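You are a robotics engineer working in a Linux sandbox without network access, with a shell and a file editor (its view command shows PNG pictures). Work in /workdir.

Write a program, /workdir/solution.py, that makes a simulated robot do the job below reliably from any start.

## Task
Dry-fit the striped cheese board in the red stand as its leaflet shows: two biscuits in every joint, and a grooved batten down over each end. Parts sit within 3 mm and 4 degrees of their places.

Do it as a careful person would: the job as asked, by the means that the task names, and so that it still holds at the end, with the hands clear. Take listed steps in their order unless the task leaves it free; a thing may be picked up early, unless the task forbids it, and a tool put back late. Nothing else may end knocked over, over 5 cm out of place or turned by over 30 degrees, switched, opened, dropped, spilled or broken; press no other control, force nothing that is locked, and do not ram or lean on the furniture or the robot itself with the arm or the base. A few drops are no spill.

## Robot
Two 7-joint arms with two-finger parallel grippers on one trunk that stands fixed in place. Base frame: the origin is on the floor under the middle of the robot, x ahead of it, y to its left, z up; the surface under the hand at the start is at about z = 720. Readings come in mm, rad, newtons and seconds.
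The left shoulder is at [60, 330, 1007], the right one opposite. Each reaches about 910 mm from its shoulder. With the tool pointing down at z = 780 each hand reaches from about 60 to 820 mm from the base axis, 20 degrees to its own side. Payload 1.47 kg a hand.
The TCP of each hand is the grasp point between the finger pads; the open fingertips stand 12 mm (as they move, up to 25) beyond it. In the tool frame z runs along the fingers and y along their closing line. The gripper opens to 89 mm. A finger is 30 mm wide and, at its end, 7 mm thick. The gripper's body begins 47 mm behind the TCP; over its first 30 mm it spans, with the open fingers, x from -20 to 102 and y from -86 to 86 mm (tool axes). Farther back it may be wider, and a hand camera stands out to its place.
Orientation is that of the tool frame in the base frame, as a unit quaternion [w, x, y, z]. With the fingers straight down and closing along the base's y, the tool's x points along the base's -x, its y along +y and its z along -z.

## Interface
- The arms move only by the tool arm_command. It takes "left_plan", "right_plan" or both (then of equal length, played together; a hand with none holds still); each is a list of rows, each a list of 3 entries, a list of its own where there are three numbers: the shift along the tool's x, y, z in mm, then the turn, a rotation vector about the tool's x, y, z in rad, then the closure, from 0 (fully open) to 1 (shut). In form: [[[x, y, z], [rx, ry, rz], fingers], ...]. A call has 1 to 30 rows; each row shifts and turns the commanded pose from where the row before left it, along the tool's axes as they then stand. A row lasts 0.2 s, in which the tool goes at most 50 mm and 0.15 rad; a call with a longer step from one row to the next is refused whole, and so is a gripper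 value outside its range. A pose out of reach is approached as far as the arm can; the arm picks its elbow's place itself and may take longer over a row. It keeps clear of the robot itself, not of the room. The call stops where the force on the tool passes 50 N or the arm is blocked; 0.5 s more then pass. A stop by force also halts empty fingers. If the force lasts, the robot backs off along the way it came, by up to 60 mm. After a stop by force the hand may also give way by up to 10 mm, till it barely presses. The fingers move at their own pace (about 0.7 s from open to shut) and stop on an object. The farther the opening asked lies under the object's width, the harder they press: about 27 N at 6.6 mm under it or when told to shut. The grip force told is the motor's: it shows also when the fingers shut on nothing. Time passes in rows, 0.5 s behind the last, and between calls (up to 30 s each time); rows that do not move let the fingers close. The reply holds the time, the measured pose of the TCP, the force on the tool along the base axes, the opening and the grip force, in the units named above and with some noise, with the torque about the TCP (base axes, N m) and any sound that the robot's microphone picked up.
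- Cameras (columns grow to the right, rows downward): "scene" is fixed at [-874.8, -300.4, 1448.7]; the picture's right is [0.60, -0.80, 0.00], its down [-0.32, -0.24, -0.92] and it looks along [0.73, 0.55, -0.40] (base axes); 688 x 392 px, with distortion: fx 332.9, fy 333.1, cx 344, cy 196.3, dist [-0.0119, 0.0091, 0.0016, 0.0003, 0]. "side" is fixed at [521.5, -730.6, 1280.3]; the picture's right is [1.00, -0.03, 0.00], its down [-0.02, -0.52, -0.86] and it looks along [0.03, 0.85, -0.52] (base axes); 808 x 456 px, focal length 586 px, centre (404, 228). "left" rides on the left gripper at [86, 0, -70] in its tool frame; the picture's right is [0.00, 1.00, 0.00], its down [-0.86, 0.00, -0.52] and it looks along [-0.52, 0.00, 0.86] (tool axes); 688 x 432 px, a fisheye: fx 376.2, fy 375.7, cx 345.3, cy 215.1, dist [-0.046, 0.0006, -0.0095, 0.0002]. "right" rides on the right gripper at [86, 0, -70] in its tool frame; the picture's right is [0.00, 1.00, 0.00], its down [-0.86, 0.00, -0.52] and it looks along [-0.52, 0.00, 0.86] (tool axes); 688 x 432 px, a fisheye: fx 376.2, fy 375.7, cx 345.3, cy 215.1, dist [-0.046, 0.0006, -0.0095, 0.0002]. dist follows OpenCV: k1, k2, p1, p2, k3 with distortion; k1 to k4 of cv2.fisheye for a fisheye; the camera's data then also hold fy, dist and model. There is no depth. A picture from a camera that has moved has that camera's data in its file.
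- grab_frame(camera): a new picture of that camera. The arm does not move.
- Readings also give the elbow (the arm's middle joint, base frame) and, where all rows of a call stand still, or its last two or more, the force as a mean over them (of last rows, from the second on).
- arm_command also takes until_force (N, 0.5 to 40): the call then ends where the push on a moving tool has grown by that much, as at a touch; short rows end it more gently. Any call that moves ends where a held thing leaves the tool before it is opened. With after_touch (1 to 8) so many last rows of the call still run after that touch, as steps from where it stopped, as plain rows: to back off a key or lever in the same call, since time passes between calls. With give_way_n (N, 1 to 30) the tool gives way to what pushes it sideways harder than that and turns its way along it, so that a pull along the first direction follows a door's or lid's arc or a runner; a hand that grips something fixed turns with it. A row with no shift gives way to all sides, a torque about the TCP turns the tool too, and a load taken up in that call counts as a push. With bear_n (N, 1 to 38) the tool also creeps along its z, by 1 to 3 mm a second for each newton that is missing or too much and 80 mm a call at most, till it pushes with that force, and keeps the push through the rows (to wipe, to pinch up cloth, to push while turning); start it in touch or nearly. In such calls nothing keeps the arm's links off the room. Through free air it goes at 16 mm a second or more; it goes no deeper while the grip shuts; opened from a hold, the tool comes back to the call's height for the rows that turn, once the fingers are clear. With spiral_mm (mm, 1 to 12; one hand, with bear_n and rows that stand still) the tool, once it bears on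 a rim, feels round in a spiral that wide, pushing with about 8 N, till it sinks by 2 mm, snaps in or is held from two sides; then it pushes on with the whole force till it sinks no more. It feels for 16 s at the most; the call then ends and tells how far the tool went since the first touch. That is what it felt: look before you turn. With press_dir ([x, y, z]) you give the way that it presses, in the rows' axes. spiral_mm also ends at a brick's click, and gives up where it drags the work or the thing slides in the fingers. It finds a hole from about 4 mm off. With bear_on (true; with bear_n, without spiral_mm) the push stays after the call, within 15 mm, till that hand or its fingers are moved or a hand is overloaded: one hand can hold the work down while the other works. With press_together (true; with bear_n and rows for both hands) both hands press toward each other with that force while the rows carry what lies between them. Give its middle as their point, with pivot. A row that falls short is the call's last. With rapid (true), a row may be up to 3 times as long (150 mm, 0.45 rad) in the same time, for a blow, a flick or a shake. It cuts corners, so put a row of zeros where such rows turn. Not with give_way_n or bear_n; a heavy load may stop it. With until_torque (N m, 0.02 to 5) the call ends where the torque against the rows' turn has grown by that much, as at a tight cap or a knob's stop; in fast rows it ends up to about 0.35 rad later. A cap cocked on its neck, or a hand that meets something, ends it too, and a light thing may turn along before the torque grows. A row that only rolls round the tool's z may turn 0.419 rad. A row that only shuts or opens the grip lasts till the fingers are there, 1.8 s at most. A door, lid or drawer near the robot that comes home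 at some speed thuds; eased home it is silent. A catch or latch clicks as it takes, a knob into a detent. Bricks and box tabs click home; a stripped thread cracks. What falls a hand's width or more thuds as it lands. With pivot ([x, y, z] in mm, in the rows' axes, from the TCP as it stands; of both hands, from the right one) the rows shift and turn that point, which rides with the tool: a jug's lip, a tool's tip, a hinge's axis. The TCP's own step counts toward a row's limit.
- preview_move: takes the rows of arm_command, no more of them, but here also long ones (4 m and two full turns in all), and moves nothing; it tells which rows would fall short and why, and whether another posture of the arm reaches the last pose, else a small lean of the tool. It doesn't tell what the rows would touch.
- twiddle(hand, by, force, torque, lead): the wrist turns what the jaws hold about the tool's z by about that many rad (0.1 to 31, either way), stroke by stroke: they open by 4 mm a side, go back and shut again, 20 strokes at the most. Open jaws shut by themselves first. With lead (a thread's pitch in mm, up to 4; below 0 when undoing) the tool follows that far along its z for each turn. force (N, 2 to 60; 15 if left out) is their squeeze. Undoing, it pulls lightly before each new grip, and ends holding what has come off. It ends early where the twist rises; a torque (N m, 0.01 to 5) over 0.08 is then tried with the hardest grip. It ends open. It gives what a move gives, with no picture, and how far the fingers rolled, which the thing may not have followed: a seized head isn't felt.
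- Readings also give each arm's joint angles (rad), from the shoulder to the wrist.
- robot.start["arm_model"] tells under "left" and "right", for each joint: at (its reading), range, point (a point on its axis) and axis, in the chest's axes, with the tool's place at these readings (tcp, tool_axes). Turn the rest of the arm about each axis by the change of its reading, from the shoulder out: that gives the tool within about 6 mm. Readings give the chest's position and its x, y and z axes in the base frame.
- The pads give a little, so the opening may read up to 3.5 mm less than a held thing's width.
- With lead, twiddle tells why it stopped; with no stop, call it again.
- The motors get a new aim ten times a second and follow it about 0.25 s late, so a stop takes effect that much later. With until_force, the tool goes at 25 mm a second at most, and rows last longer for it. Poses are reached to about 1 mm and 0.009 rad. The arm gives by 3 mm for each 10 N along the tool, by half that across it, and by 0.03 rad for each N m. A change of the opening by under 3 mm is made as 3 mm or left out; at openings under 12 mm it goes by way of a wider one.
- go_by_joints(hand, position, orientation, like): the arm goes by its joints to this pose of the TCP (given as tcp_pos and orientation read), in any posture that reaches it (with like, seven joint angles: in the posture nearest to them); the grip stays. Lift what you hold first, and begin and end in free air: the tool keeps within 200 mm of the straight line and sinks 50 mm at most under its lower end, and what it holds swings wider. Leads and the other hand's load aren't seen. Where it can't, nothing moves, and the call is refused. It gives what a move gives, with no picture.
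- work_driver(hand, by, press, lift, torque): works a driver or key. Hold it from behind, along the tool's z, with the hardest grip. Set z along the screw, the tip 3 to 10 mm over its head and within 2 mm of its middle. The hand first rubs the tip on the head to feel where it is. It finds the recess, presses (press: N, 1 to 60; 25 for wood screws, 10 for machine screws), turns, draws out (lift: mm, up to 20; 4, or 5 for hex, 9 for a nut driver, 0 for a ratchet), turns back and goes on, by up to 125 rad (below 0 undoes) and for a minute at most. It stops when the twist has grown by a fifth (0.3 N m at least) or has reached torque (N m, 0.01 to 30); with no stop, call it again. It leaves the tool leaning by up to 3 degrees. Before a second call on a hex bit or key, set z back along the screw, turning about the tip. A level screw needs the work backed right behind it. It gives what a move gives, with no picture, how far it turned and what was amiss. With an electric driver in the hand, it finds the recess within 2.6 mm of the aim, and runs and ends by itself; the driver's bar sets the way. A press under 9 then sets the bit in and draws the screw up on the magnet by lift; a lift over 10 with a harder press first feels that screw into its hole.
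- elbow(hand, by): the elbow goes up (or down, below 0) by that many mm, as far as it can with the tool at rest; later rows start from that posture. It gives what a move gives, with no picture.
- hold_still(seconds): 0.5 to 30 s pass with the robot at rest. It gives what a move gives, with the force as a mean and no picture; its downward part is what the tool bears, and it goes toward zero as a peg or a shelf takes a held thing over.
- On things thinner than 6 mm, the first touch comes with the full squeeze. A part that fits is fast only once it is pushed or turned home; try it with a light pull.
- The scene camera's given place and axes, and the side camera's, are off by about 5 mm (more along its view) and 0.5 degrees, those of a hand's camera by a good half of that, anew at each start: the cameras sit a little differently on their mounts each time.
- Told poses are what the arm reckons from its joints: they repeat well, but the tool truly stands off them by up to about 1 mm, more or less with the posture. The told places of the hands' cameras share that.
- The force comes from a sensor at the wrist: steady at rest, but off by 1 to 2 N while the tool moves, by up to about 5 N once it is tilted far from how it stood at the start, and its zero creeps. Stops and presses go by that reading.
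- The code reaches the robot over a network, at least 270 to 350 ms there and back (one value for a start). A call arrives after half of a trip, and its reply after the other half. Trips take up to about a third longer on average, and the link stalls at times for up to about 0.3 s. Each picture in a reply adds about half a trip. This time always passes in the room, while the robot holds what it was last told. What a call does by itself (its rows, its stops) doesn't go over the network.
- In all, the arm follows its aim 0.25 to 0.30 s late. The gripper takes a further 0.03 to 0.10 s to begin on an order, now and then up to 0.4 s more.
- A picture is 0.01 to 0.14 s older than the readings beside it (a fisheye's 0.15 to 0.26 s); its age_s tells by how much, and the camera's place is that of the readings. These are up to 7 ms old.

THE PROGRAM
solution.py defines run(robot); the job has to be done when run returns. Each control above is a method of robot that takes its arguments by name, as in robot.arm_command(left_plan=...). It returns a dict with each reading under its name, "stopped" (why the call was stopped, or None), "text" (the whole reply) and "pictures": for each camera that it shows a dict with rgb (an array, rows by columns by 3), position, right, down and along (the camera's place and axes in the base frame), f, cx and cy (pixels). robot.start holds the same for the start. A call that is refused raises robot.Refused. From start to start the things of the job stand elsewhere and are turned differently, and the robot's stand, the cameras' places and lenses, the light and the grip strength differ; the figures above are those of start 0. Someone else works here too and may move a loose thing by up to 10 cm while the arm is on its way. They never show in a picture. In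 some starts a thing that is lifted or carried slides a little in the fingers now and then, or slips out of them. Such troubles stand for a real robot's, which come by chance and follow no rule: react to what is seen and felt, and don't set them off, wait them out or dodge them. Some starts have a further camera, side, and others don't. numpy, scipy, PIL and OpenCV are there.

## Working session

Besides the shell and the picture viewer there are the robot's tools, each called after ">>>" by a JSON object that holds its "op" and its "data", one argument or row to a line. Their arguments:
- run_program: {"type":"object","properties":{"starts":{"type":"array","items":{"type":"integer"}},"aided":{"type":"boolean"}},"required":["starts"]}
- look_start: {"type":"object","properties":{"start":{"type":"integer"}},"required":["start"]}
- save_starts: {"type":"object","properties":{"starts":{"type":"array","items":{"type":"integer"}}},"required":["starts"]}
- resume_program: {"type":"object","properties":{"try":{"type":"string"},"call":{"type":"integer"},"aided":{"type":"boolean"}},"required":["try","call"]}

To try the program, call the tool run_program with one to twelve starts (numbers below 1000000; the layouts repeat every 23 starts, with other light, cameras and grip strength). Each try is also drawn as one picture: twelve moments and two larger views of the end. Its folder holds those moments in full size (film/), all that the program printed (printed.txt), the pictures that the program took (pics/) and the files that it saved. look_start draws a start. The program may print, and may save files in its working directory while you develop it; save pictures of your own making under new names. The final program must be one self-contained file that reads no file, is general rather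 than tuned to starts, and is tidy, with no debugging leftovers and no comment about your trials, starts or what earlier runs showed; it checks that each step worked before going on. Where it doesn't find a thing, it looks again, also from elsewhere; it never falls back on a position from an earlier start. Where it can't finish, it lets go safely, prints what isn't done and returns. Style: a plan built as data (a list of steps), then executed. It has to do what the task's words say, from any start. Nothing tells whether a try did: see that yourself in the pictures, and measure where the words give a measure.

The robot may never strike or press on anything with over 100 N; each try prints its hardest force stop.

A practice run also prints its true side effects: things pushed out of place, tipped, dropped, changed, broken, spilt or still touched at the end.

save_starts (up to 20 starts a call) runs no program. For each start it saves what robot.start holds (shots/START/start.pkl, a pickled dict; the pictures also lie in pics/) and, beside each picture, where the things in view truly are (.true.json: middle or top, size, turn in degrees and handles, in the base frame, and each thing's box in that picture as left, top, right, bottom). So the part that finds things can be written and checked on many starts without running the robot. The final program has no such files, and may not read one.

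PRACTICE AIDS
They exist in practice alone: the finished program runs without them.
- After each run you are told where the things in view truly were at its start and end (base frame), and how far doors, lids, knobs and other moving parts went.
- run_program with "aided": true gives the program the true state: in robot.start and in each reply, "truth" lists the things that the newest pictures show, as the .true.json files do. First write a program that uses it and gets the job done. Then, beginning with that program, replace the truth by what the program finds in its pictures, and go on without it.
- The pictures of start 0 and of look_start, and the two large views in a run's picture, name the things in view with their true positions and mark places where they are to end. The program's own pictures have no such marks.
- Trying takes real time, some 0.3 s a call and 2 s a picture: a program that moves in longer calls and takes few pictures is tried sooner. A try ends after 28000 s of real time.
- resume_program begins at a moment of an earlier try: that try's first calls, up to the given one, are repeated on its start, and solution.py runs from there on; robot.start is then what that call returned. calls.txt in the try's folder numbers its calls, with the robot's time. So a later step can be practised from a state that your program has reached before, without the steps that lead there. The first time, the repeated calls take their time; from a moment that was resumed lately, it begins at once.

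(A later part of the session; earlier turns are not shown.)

```bash
cd /workdir && grep -v "travel\|! arm" runs/012_start1/log.txt | sed -n '30,400p' | cut -c1-130 | awk '/STEP/{n++} {if (n>=10 || /STEP|check|lower|aim|posture/) print}'; tail -8 runs/012_start21/log.txt | cut -c1-150;  grep "fit\|lower" runs/012_start21/log.txt | cut -c1-150
```

```text
  44   96.7    lower -> -0.4
  48  101.0    check (array([1.4, 1. , 2. ]), 0.8888888888888888)
  48  101.0 STEP right biscuit of joint 1
  56  120.7    aim d[-0.9  0.   0. ] r[-0.  0. -3.]
  60  129.3    lower -> -0.6
  64  133.7    check (array([-0.5,  0.8,  1.5]), 1.0)
  64  133.7 STEP stave 2, the maple stave
  72  152.5     posture left [-2.5  0.7  2.3  2.5 -0.7  0.7  0.3] miss 1.1
  74  156.8    aim d[-1.7 -0.7  0. ] r[-0. -0. -0.]
  78  165.9    lower -> 0.2
  82  170.2    check (array([-1.3, -0.8, -0.2]), 1.0)
  82  170.2 STEP left biscuit of joint 2
  91  188.2    aim d[ 1.   2.1 -0. ] r[ 0. -0. 20.]
  95  196.9    lower -> -0.6
  99  201.6    check (array([-0.2,  0.7,  1.5]), 0.9375)
  99  201.6 STEP right biscuit of joint 2
 107  217.6    aim d[0.3 0.8 0. ] r[ 0. -0. -3.]
 111  226.3    lower -> -0.2
 115  230.5    check (array([ 3.5,  0.1, -0.9]), 0.875)
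 115  230.5 STEP stave 3, the cherry stave
 123  242.7    aim d[-0.5 -0.8 -0. ] r[-0.  0. -3.]
 127  252.2    lower -> 0.1
 131  256.4    check (array([ 0.5, -0.9,  0.2]), 0.8333333333333334)
 131  256.4 STEP left biscuit of joint 3
 139  271.6    aim d[ 0.8  1.3 -0. ] r[-0. -0. -4.]
 143  280.4    lower -> -0.8
 147  284.7    check (array([0.2, 0.5, 0.4]), 1.0)
 147  284.7 STEP right biscuit of joint 3
 155  297.4    aim d[0.9 1.4 0. ] r[-0. -0. -3.]
 159  306.0    lower -> -1.0
 163  310.2    check (array([0.1, 1.1, 2.2]), 1.0)
 163  310.2 STEP stave 4, the maple stave
 171  323.5    aim d[-1.  -1.3  0. ] r[-0.  0. -4.]
 175  332.8    lower -> -0.1
 179  337.2    check (array([ 0. , -1.7, -0.6]), 1.0)
 179  337.2 STEP left biscuit of joint 4
 187  351.0    aim d[-0.3  1.8 -0. ] r[-0. -0. -6.]
 191  359.9    lower -> -0.9
 195  364.1    check (array([0.7, 0.2, 0.7]), 0.9375)
 195  364.1 STEP right biscuit of joint 4
 197  368.2       fit biscuit pic 197 d[2.7 1.6 0.5] r[-0.  0. -1.] q0.50
 197  368.2   take biscuit [ 549.6 -334.7  737.3] yaw -90.1 right tilt 0
 199  372.2     feel False [ 0.3 -1.1  0.5] f [-0.2 -0.6  0.8] w 16.1
 200  373.4     shut w 3.8 f [-0.1 -0.6  0.8] err [ 0.3 -1.1  0.6]
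 203  377.8       fit biscuit pic 203 d[-0.5 -0.1 -0. ] r[-0. -0.  2.] q1.00
 203  377.8       fit stave pic 203 d[ 0.5 -1.7  0. ] r[-0.  0. -5.] q1.00
 203  377.8    aim d[-0.5  1.5  0. ] r[ 0. -0. -5.]
 205  381.7     settle [-0.1 -0.3 -0.3] miss 0.7 f [-0.2 -0.6  0.8]
 206  384.8     feel True [ 0.4 -0.6  5.4] f [-0.5 -0.4  1.4] w 3.8
 206  384.8    lower -> -0.6
 210  389.0       fit stave pic 210 d[-0.3 -1.4  0.1] r[-0. -0. -5.] q0.60
 210  389.0       fit biscuit pic 210 d[ 0.4  0.1 -0.4] r[-1.  0. -3.] q1.00
 210  389.0    check (array([ 0.4,  0.1, -0.4]), 1.0)
 210  389.0 STEP stave 5, the plain walnut stave
 213  396.6       fit stave pic 213 d[ 0.2 -1.2 -0.8] r[-0. -1.  1.] q0.97
 213  396.6   take plain walnut stave [763.7 287.9 737. ] yaw 12.0 left tilt 0
 215  401.2     feel False [-0.   1.5 -0.6] f [0.5 0.3 0.2] w 30.4
 216  402.5     shut w 17.8 f [1. 0. 1.] err [ 0.2  1.2 -0.4]
 218  407.5     posture left [-2.6  0.6  2.5  2.5 -0.5  0.6  0.1] miss 2.1
 220  411.6       fit stave pic 220 d[-0.4 -0.1  0.1] r[ 0.  0. -0.] q0.83
 220  411.6       fit stave pic 220 d[-0.5 -1.3  0.3] r[-0. -0. -5.] q0.83
 220  411.6    aim d[ 0.5  1.3 -0. ] r[ 0.  0. -5.]
 223  417.4     settle [-0.1  0.4  0.5] miss 1.0 f [ 0.7  0.6 -1.3]
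 224  420.5     feel False [0.7 0.5 5.8] f [0.2 0.7 5.3] w 17.8
 224  420.5    lower -> -0.2
 228  425.1       fit stand pic 228 d[-2.1 -0.3  1.2] r[ 0.  1. -3.] q0.96
 228  425.1       fit stave pic 228 d[ 1.7 -1.6 -0.6] r[-0. -0. -1.] q1.00
 228  425.1    check (array([ 1.7, -1.6, -0.6]), 1.0)
 228  425.1 STEP right batten
 231  433.3       fit batten pic 231 d[ 4.4 -3.9 -0.7] r[-0.  0. -3.] q0.69
 231  433.3       fit batten pic 231 d[-1.2 -5.1  0.1] r[  0.  -0. 274.] q0.12
 231  433.3       fit batten pic 231 d[-1.   0.4 -0.1] r[ -0.   0. 397.] q0.50
 231  433.3       fit batten pic 231 d[-0.2 -0.4 -0.9] r[-0.  0.  6.] q0.94
 231  433.3       fit batten pic 231 d[ 0.3  2.1 -1.1] r[   0.   -0. -193.] q0.56
 231  433.3       fit batten pic 231 d[3.6 7.  0.1] r[  0.   0. 258.] q0.50
 231  433.3   take batten [ 730.4 -360.2  811. ] yaw 90.4 right tilt 0
 233  440.2     feel False [-0.   0.5 -0.7] f [ 0.3 -0.6  0.8] w 30.1
 234  441.7     shut w 17.8 f [ 0.2 -0.6  0.9] err [-0.1  0.4 -0.5]
 237  445.8       fit batten pic 237 d[-0.6 -0.1  0.2] r[ 0. -1. -3.] q0.50
 237  445.8       fit batten pic 237 d[11.3 -0.1  0.2] r[   0. -142.   -2.] q0.75
 237  445.8       fit stave pic 237 d[-2.2 -1.8  1.1] r[ 0. -0. -3.] q0.91
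 237  445.8    aim d[-2.2 -1.5 -0. ] r[ 0. -0. -3.]
 239  449.9     settle [ 0.  -0.2  0.3] miss 0.7 f [ 0.2 -0.5  0.1]
 241  458.2     feel False [ 0.5 -0.5 -0.5] f [ 0.3 -0.4 -0.1] w 17.8
 241  458.2    lower -> 15.5
 244  463.0     settle [-0.1  0.8 -0.1] miss 1.1 f [ 0.3 -0.7 -0.2]
 245  465.2     feel True [ 0.2  1.1 17.1] f [ 0.  -0.5  0.7] w 17.8
 245  465.2    lower -> 11.1
 248  470.7     settle [-0.5  0.6  0.6] miss 1.3 f [ 0.2 -0.5 -0.1]
 250  478.9     feel False [-0.3 -0.2 -0.3] f [ 0.2 -0.6  0.1] w 17.8
 250  478.9    lower -> 15.8
 253  483.8     settle [ 0.2  0.1 -0.3] miss 0.7 f [ 0.2 -0.6  0. ]
 254  486.1     feel True [ 0.6  0.1 16.8] f [ 0.  -0.4  0.8] w 17.8
 254  486.1    lower -> 10.9
 257  491.8     settle [-0.3 -0.1  0.4] miss 1.0 f [ 0.5 -0.4  0. ]
 259  500.0     feel False [-1.  -0.8 -0.1] f [ 0.5 -0.7  0.1] w 17.8
 259  500.0    lower -> 15.9
 262  504.8     settle [-0.3  0.1 -0.5] miss 0.9 f [ 0.3 -0.5 -0.1]
 263  507.1     feel True [ 0.5 -0.  17. ] f [ 0.1 -0.5  1. ] w 17.8
 263  507.1    lower -> 11.0
 265  510.8     settle [ 0.1 -0.1 -0.3] miss 0.7 f [ 0.4 -0.5 -0.2]
 267  518.9     feel False [-0.4 -1.6 -1.2] f [ 0.2 -0.4 -0.1] w 17.8
 267  518.9    lower -> 14.8
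 270  523.6     settle [-0.5 -0.   0.4] miss 1.0 f [ 0.4 -0.5 -0.2]
 271  526.0     feel True [ 0.7  0.8 16.7] f [ 0.3 -0.3  0.5] w 17.8
 271  526.0    lower -> 10.8
 274  531.5     settle [ 0.1  0.2 -0.1] miss 0.7 f [ 0.4 -0.4 -0.2]
 276  539.6     feel False [ 0.3 -1.  -0.3] f [ 0.4 -0.3 -0.1] w 17.8
 276  539.6    lower -> 15.8
 279  544.5     settle [ 0.4 -0.3  0.1] miss 0.8 f [ 0.5 -0.2 -0.2]
 280  546.8     feel True [ 0.6  0.4 17. ] f [ 0.4 -0.6  0.7] w 17.8
 280  546.8    lower -> 11.1
 280  546.8    MISHAP in fit the batten does not go in
  43   91.4     feel False [ 0.3 -0.8  0.2] f [ 0.2 -0.2  0.1] w 16.5
  44   92.6     shut w 4.0 f [ 0.2 -0.1  0.2] err [ 0.2 -0.8  0.1]
  46   98.0     posture right [-2.2  0.9  2.2  2.5 -0.9  0.9  0.5] miss 2.1
  47  102.5     travel right [727.5  83.1 846.5] az89 pi0 le46 miss 3.5 q [-0.1  1.5  1.4  0.8 -0.7  1.  -1.1]
  48  102.5       fit biscuit pic 48 d[ 0.2 -0.1  0.2] r[ 0. -0. -0.] q0.50
  48  102.5       fit biscuit pic 48 d[ 0.5 -0.1  2.3] r[ 0. 25. -0.] q0.50
  48  102.5       fit stave pic 48 d[-1.7  0.6 -0. ] r[0. 0. 3.] q0.00
  48  102.5    MISHAP in take_aim the board is not to be seen clearly
  13   34.1       fit stave pic 13 d[-0.1  0.2 -0.6] r[ 0. -0.  1.] q1.00
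  24   55.6       fit stave pic 24 d[ 0.3  1.  -0.4] r[ 0. -0. -2.] q0.83
  30   66.9       fit stave pic 30 d[-0.3  0.1 -0. ] r[-0. -1. -0.] q0.67
  30   66.9       fit stand pic 30 d[-1.3 -0.1  0. ] r[-0.  0.  5.] q1.00
  34   75.5    lower -> -0.1
  38   79.6       fit stand pic 38 d[-0.7 -0.3  0.4] r[-0.  0.  5.] q1.00
  38   79.6       fit stave pic 38 d[-2.1 -0.1  0.6] r[-0. -0. -3.] q1.00
  41   87.5       fit biscuit pic 41 d[-0.6  1.4 -0.5] r[-0. -0. -9.] q0.50
  48  102.5       fit biscuit pic 48 d[ 0.2 -0.1  0.2] r[ 0. -0. -0.] q0.50
  48  102.5       fit biscuit pic 48 d[ 0.5 -0.1  2.3] r[ 0. 25. -0.] q0.50
  48  102.5       fit stave pic 48 d[-1.7  0.6 -0. ] r[0. 0. 3.] q0.00
```

```bash
cd /workdir && S=3 H=1290 W=620 python3 dev/fits.py 012_start21 30 38 48; cp pics/a.png pics/b.png;  S=3 H=1290 W=900 python3 dev/fits.py 012_start1 231 237
```

```text
(no output)
```

View /workdir/pics/b.png

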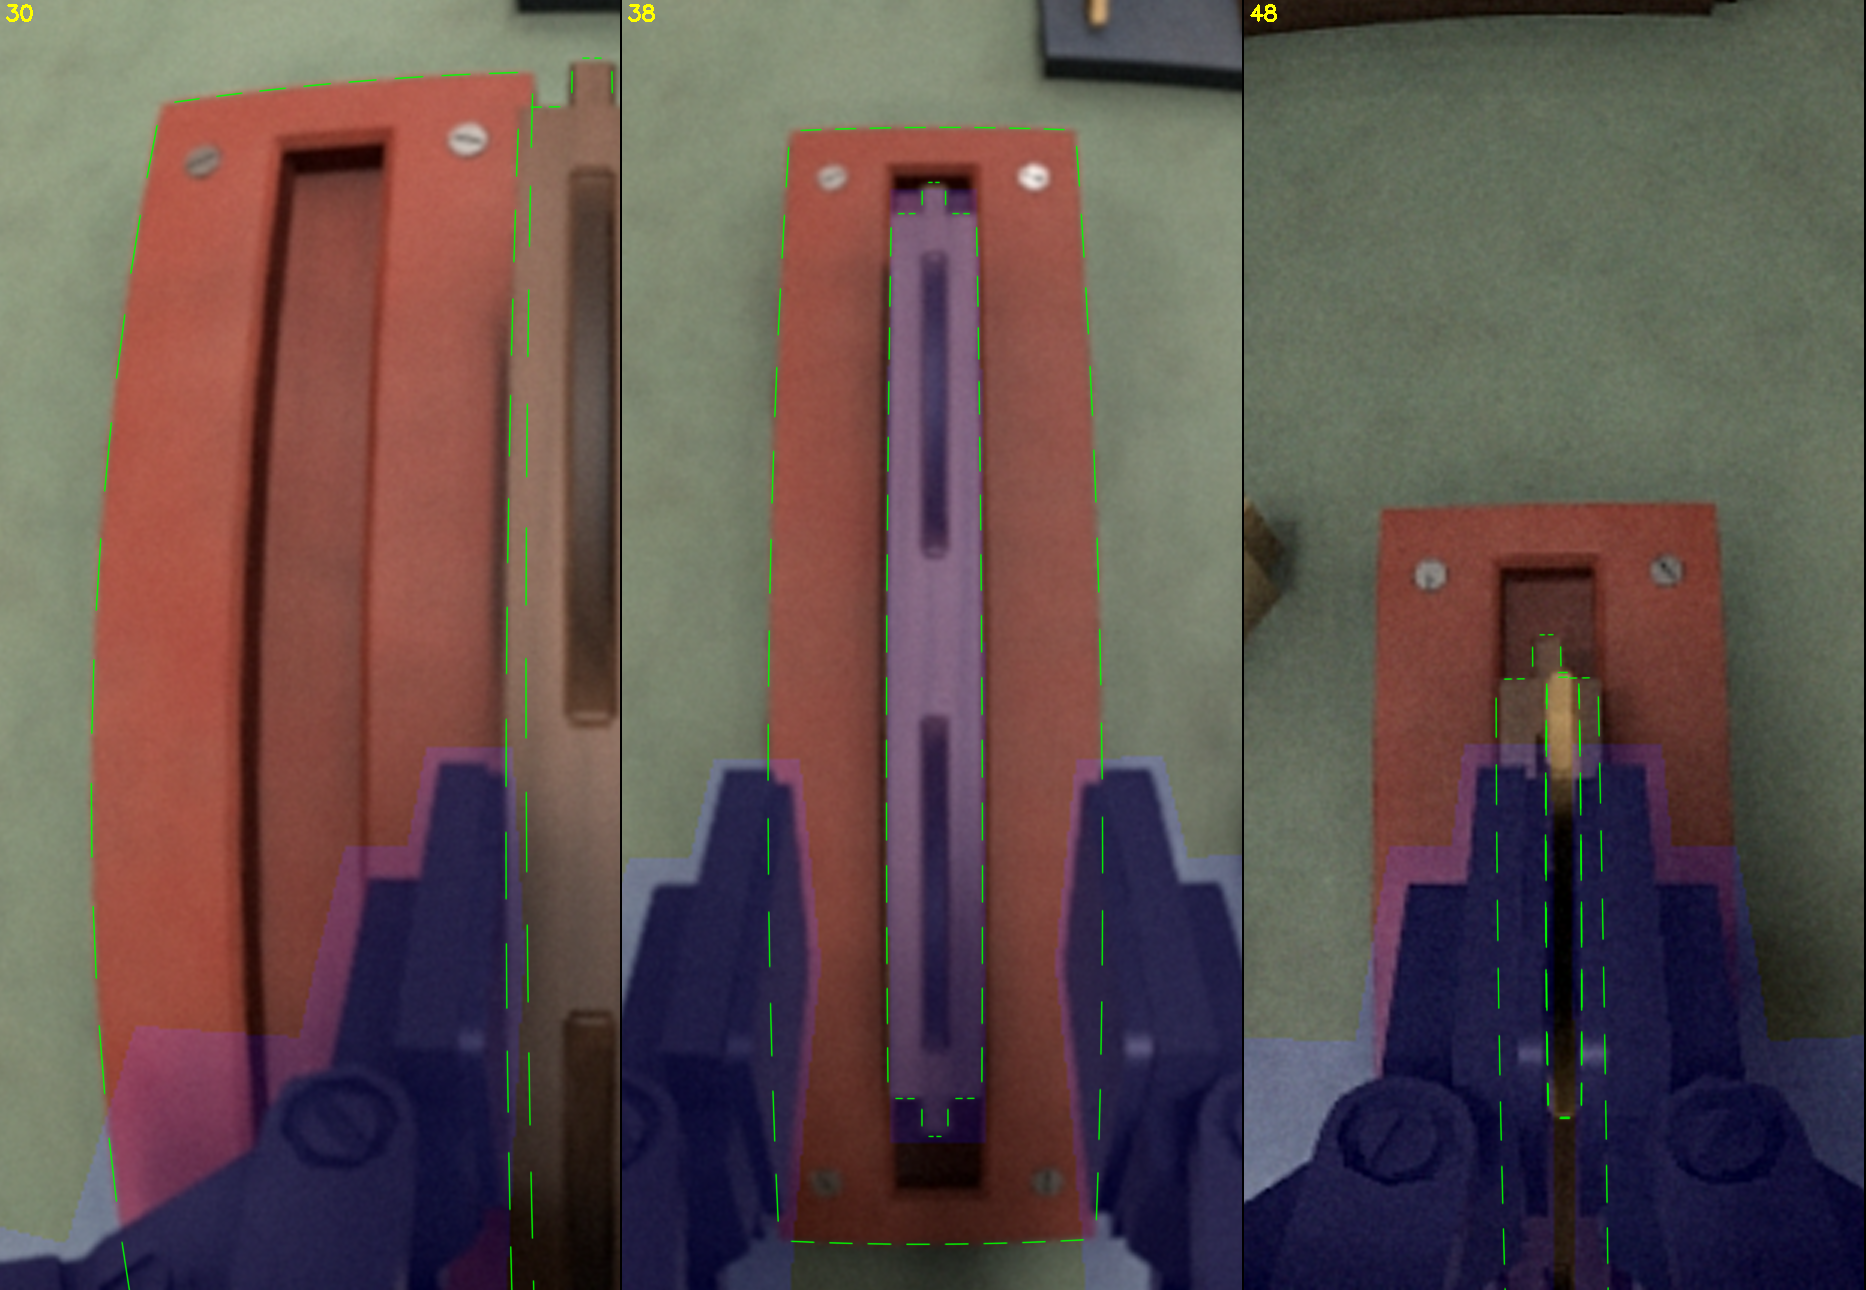

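View /workdir/pics/a.png

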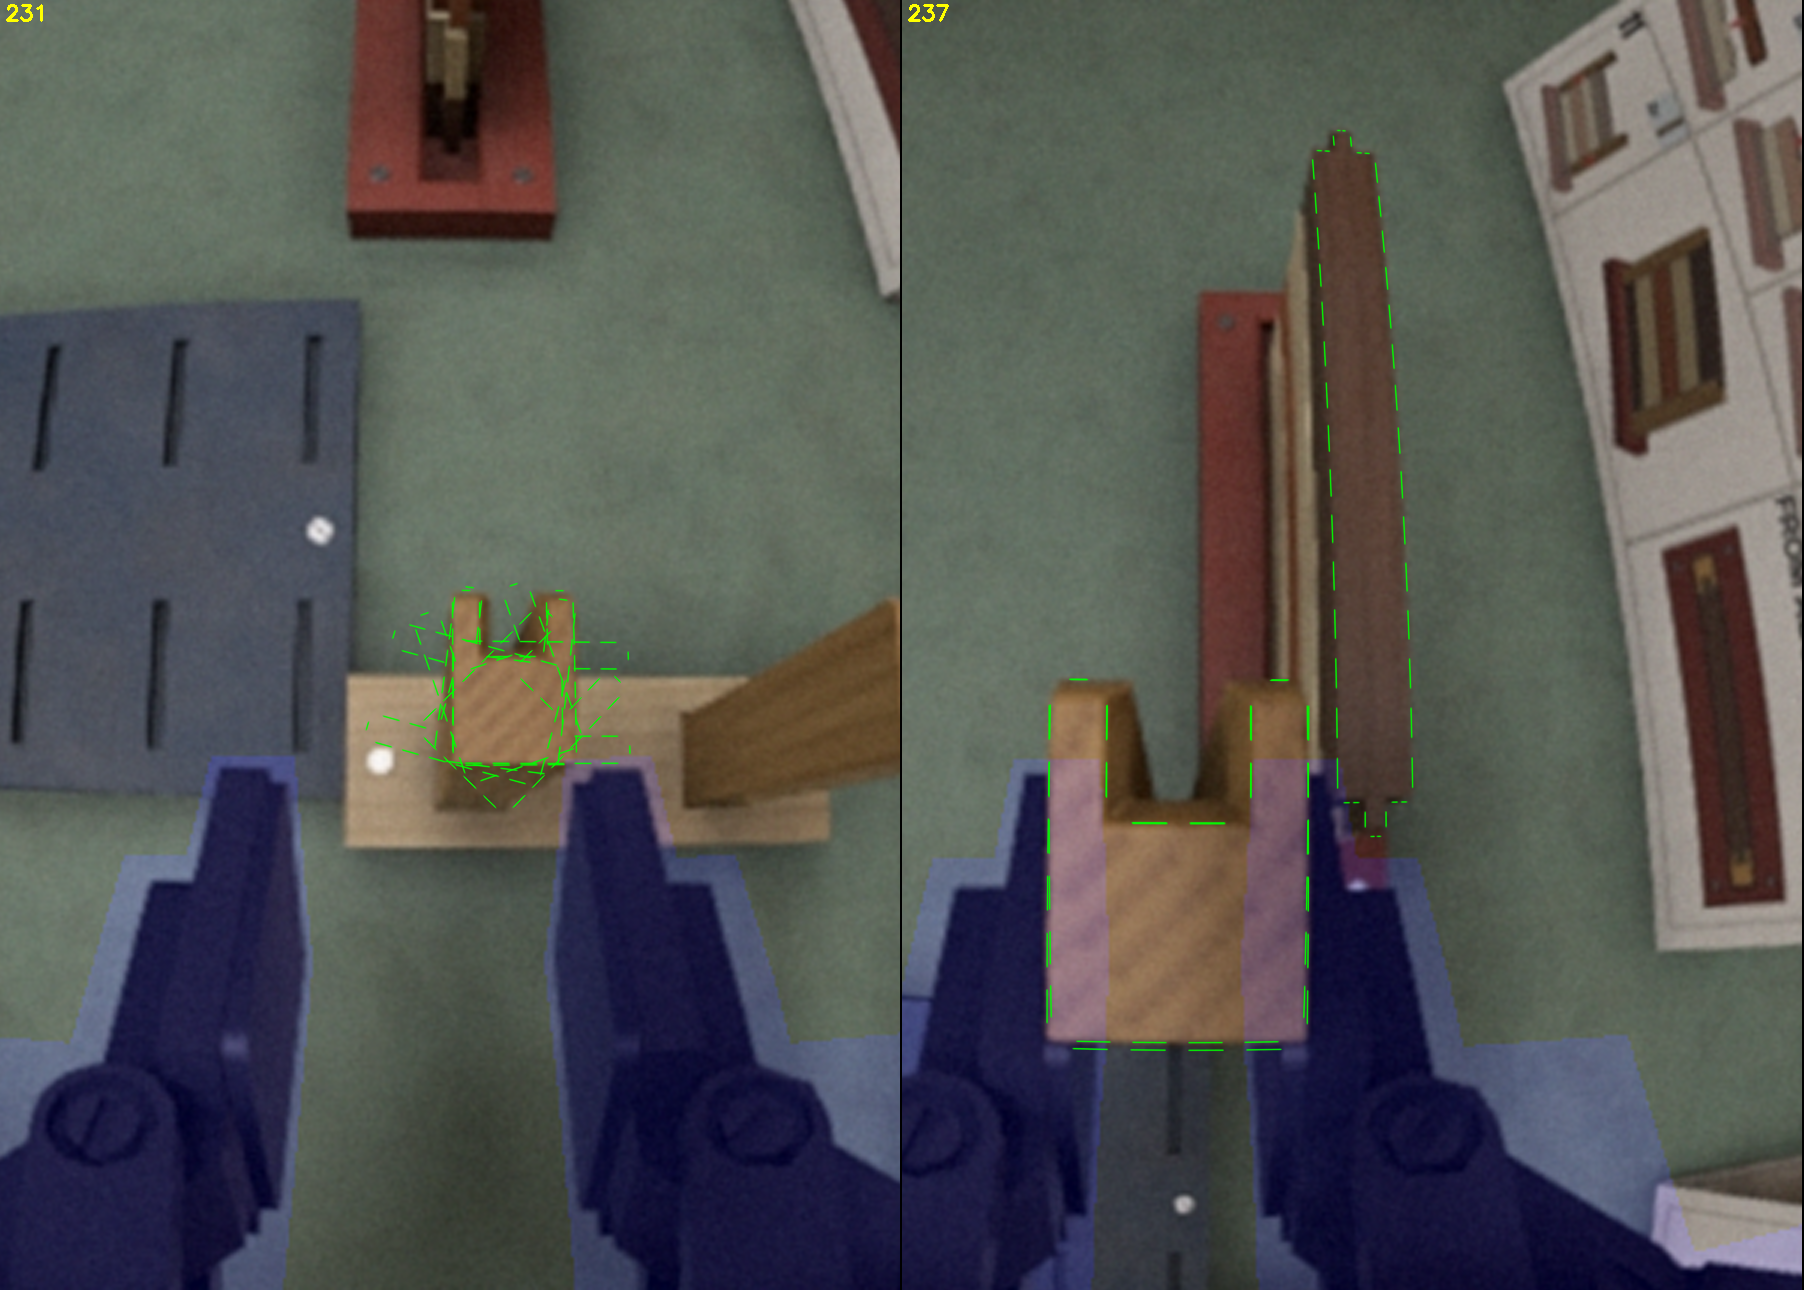

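```bash
cd /workdir; ls; wc -l src/*.py dev/*.py; cat dev/build.sh
```

```text
dev
pics
runs
shots
solution.py
src
start0
survey.py
    34 src/00_head.py
   135 src/10_camera.py
   215 src/12_edges.py
    50 src/14_gripper.py
    69 src/16_parts.py
   223 src/20_find.py
    44 src/28_arm.py
   233 src/30_hand.py
   175 src/40_plan.py
   273 src/50_job.py
    32 dev/env.py
    65 dev/fake.py
    22 dev/fits.py
    67 dev/h.py
    53 dev/kin.py
    54 dev/lib.py
    19 dev/mklay.py
    16 dev/mont.py
   211 dev/old_find.py
    25 dev/t1.py
    14 dev/t10.py
    41 dev/t11.py
    24 dev/t12.py
     6 dev/t13.py
     8 dev/t2.py
     9 dev/t3.py
    54 dev/t4.py
    12 dev/t5.py
    16 dev/t6.py
    19 dev/t7.py
    32 dev/t8.py
    12 dev/t9.py
    42 dev/x1.py
    43 dev/x2.py
    45 dev/x3.py
    30 dev/x4.py
    33 dev/x5.py
    13 dev/x6.py
    37 dev/xbase.py
  2505 total
#!/bin/bash
# dev/build.sh [harness.py]
cd /workdir; cat src/*.py > solution.py; for f in "$@"; do cat $f >> solution.py; done; python3 -c "exec(open('solution.py').read())"
```

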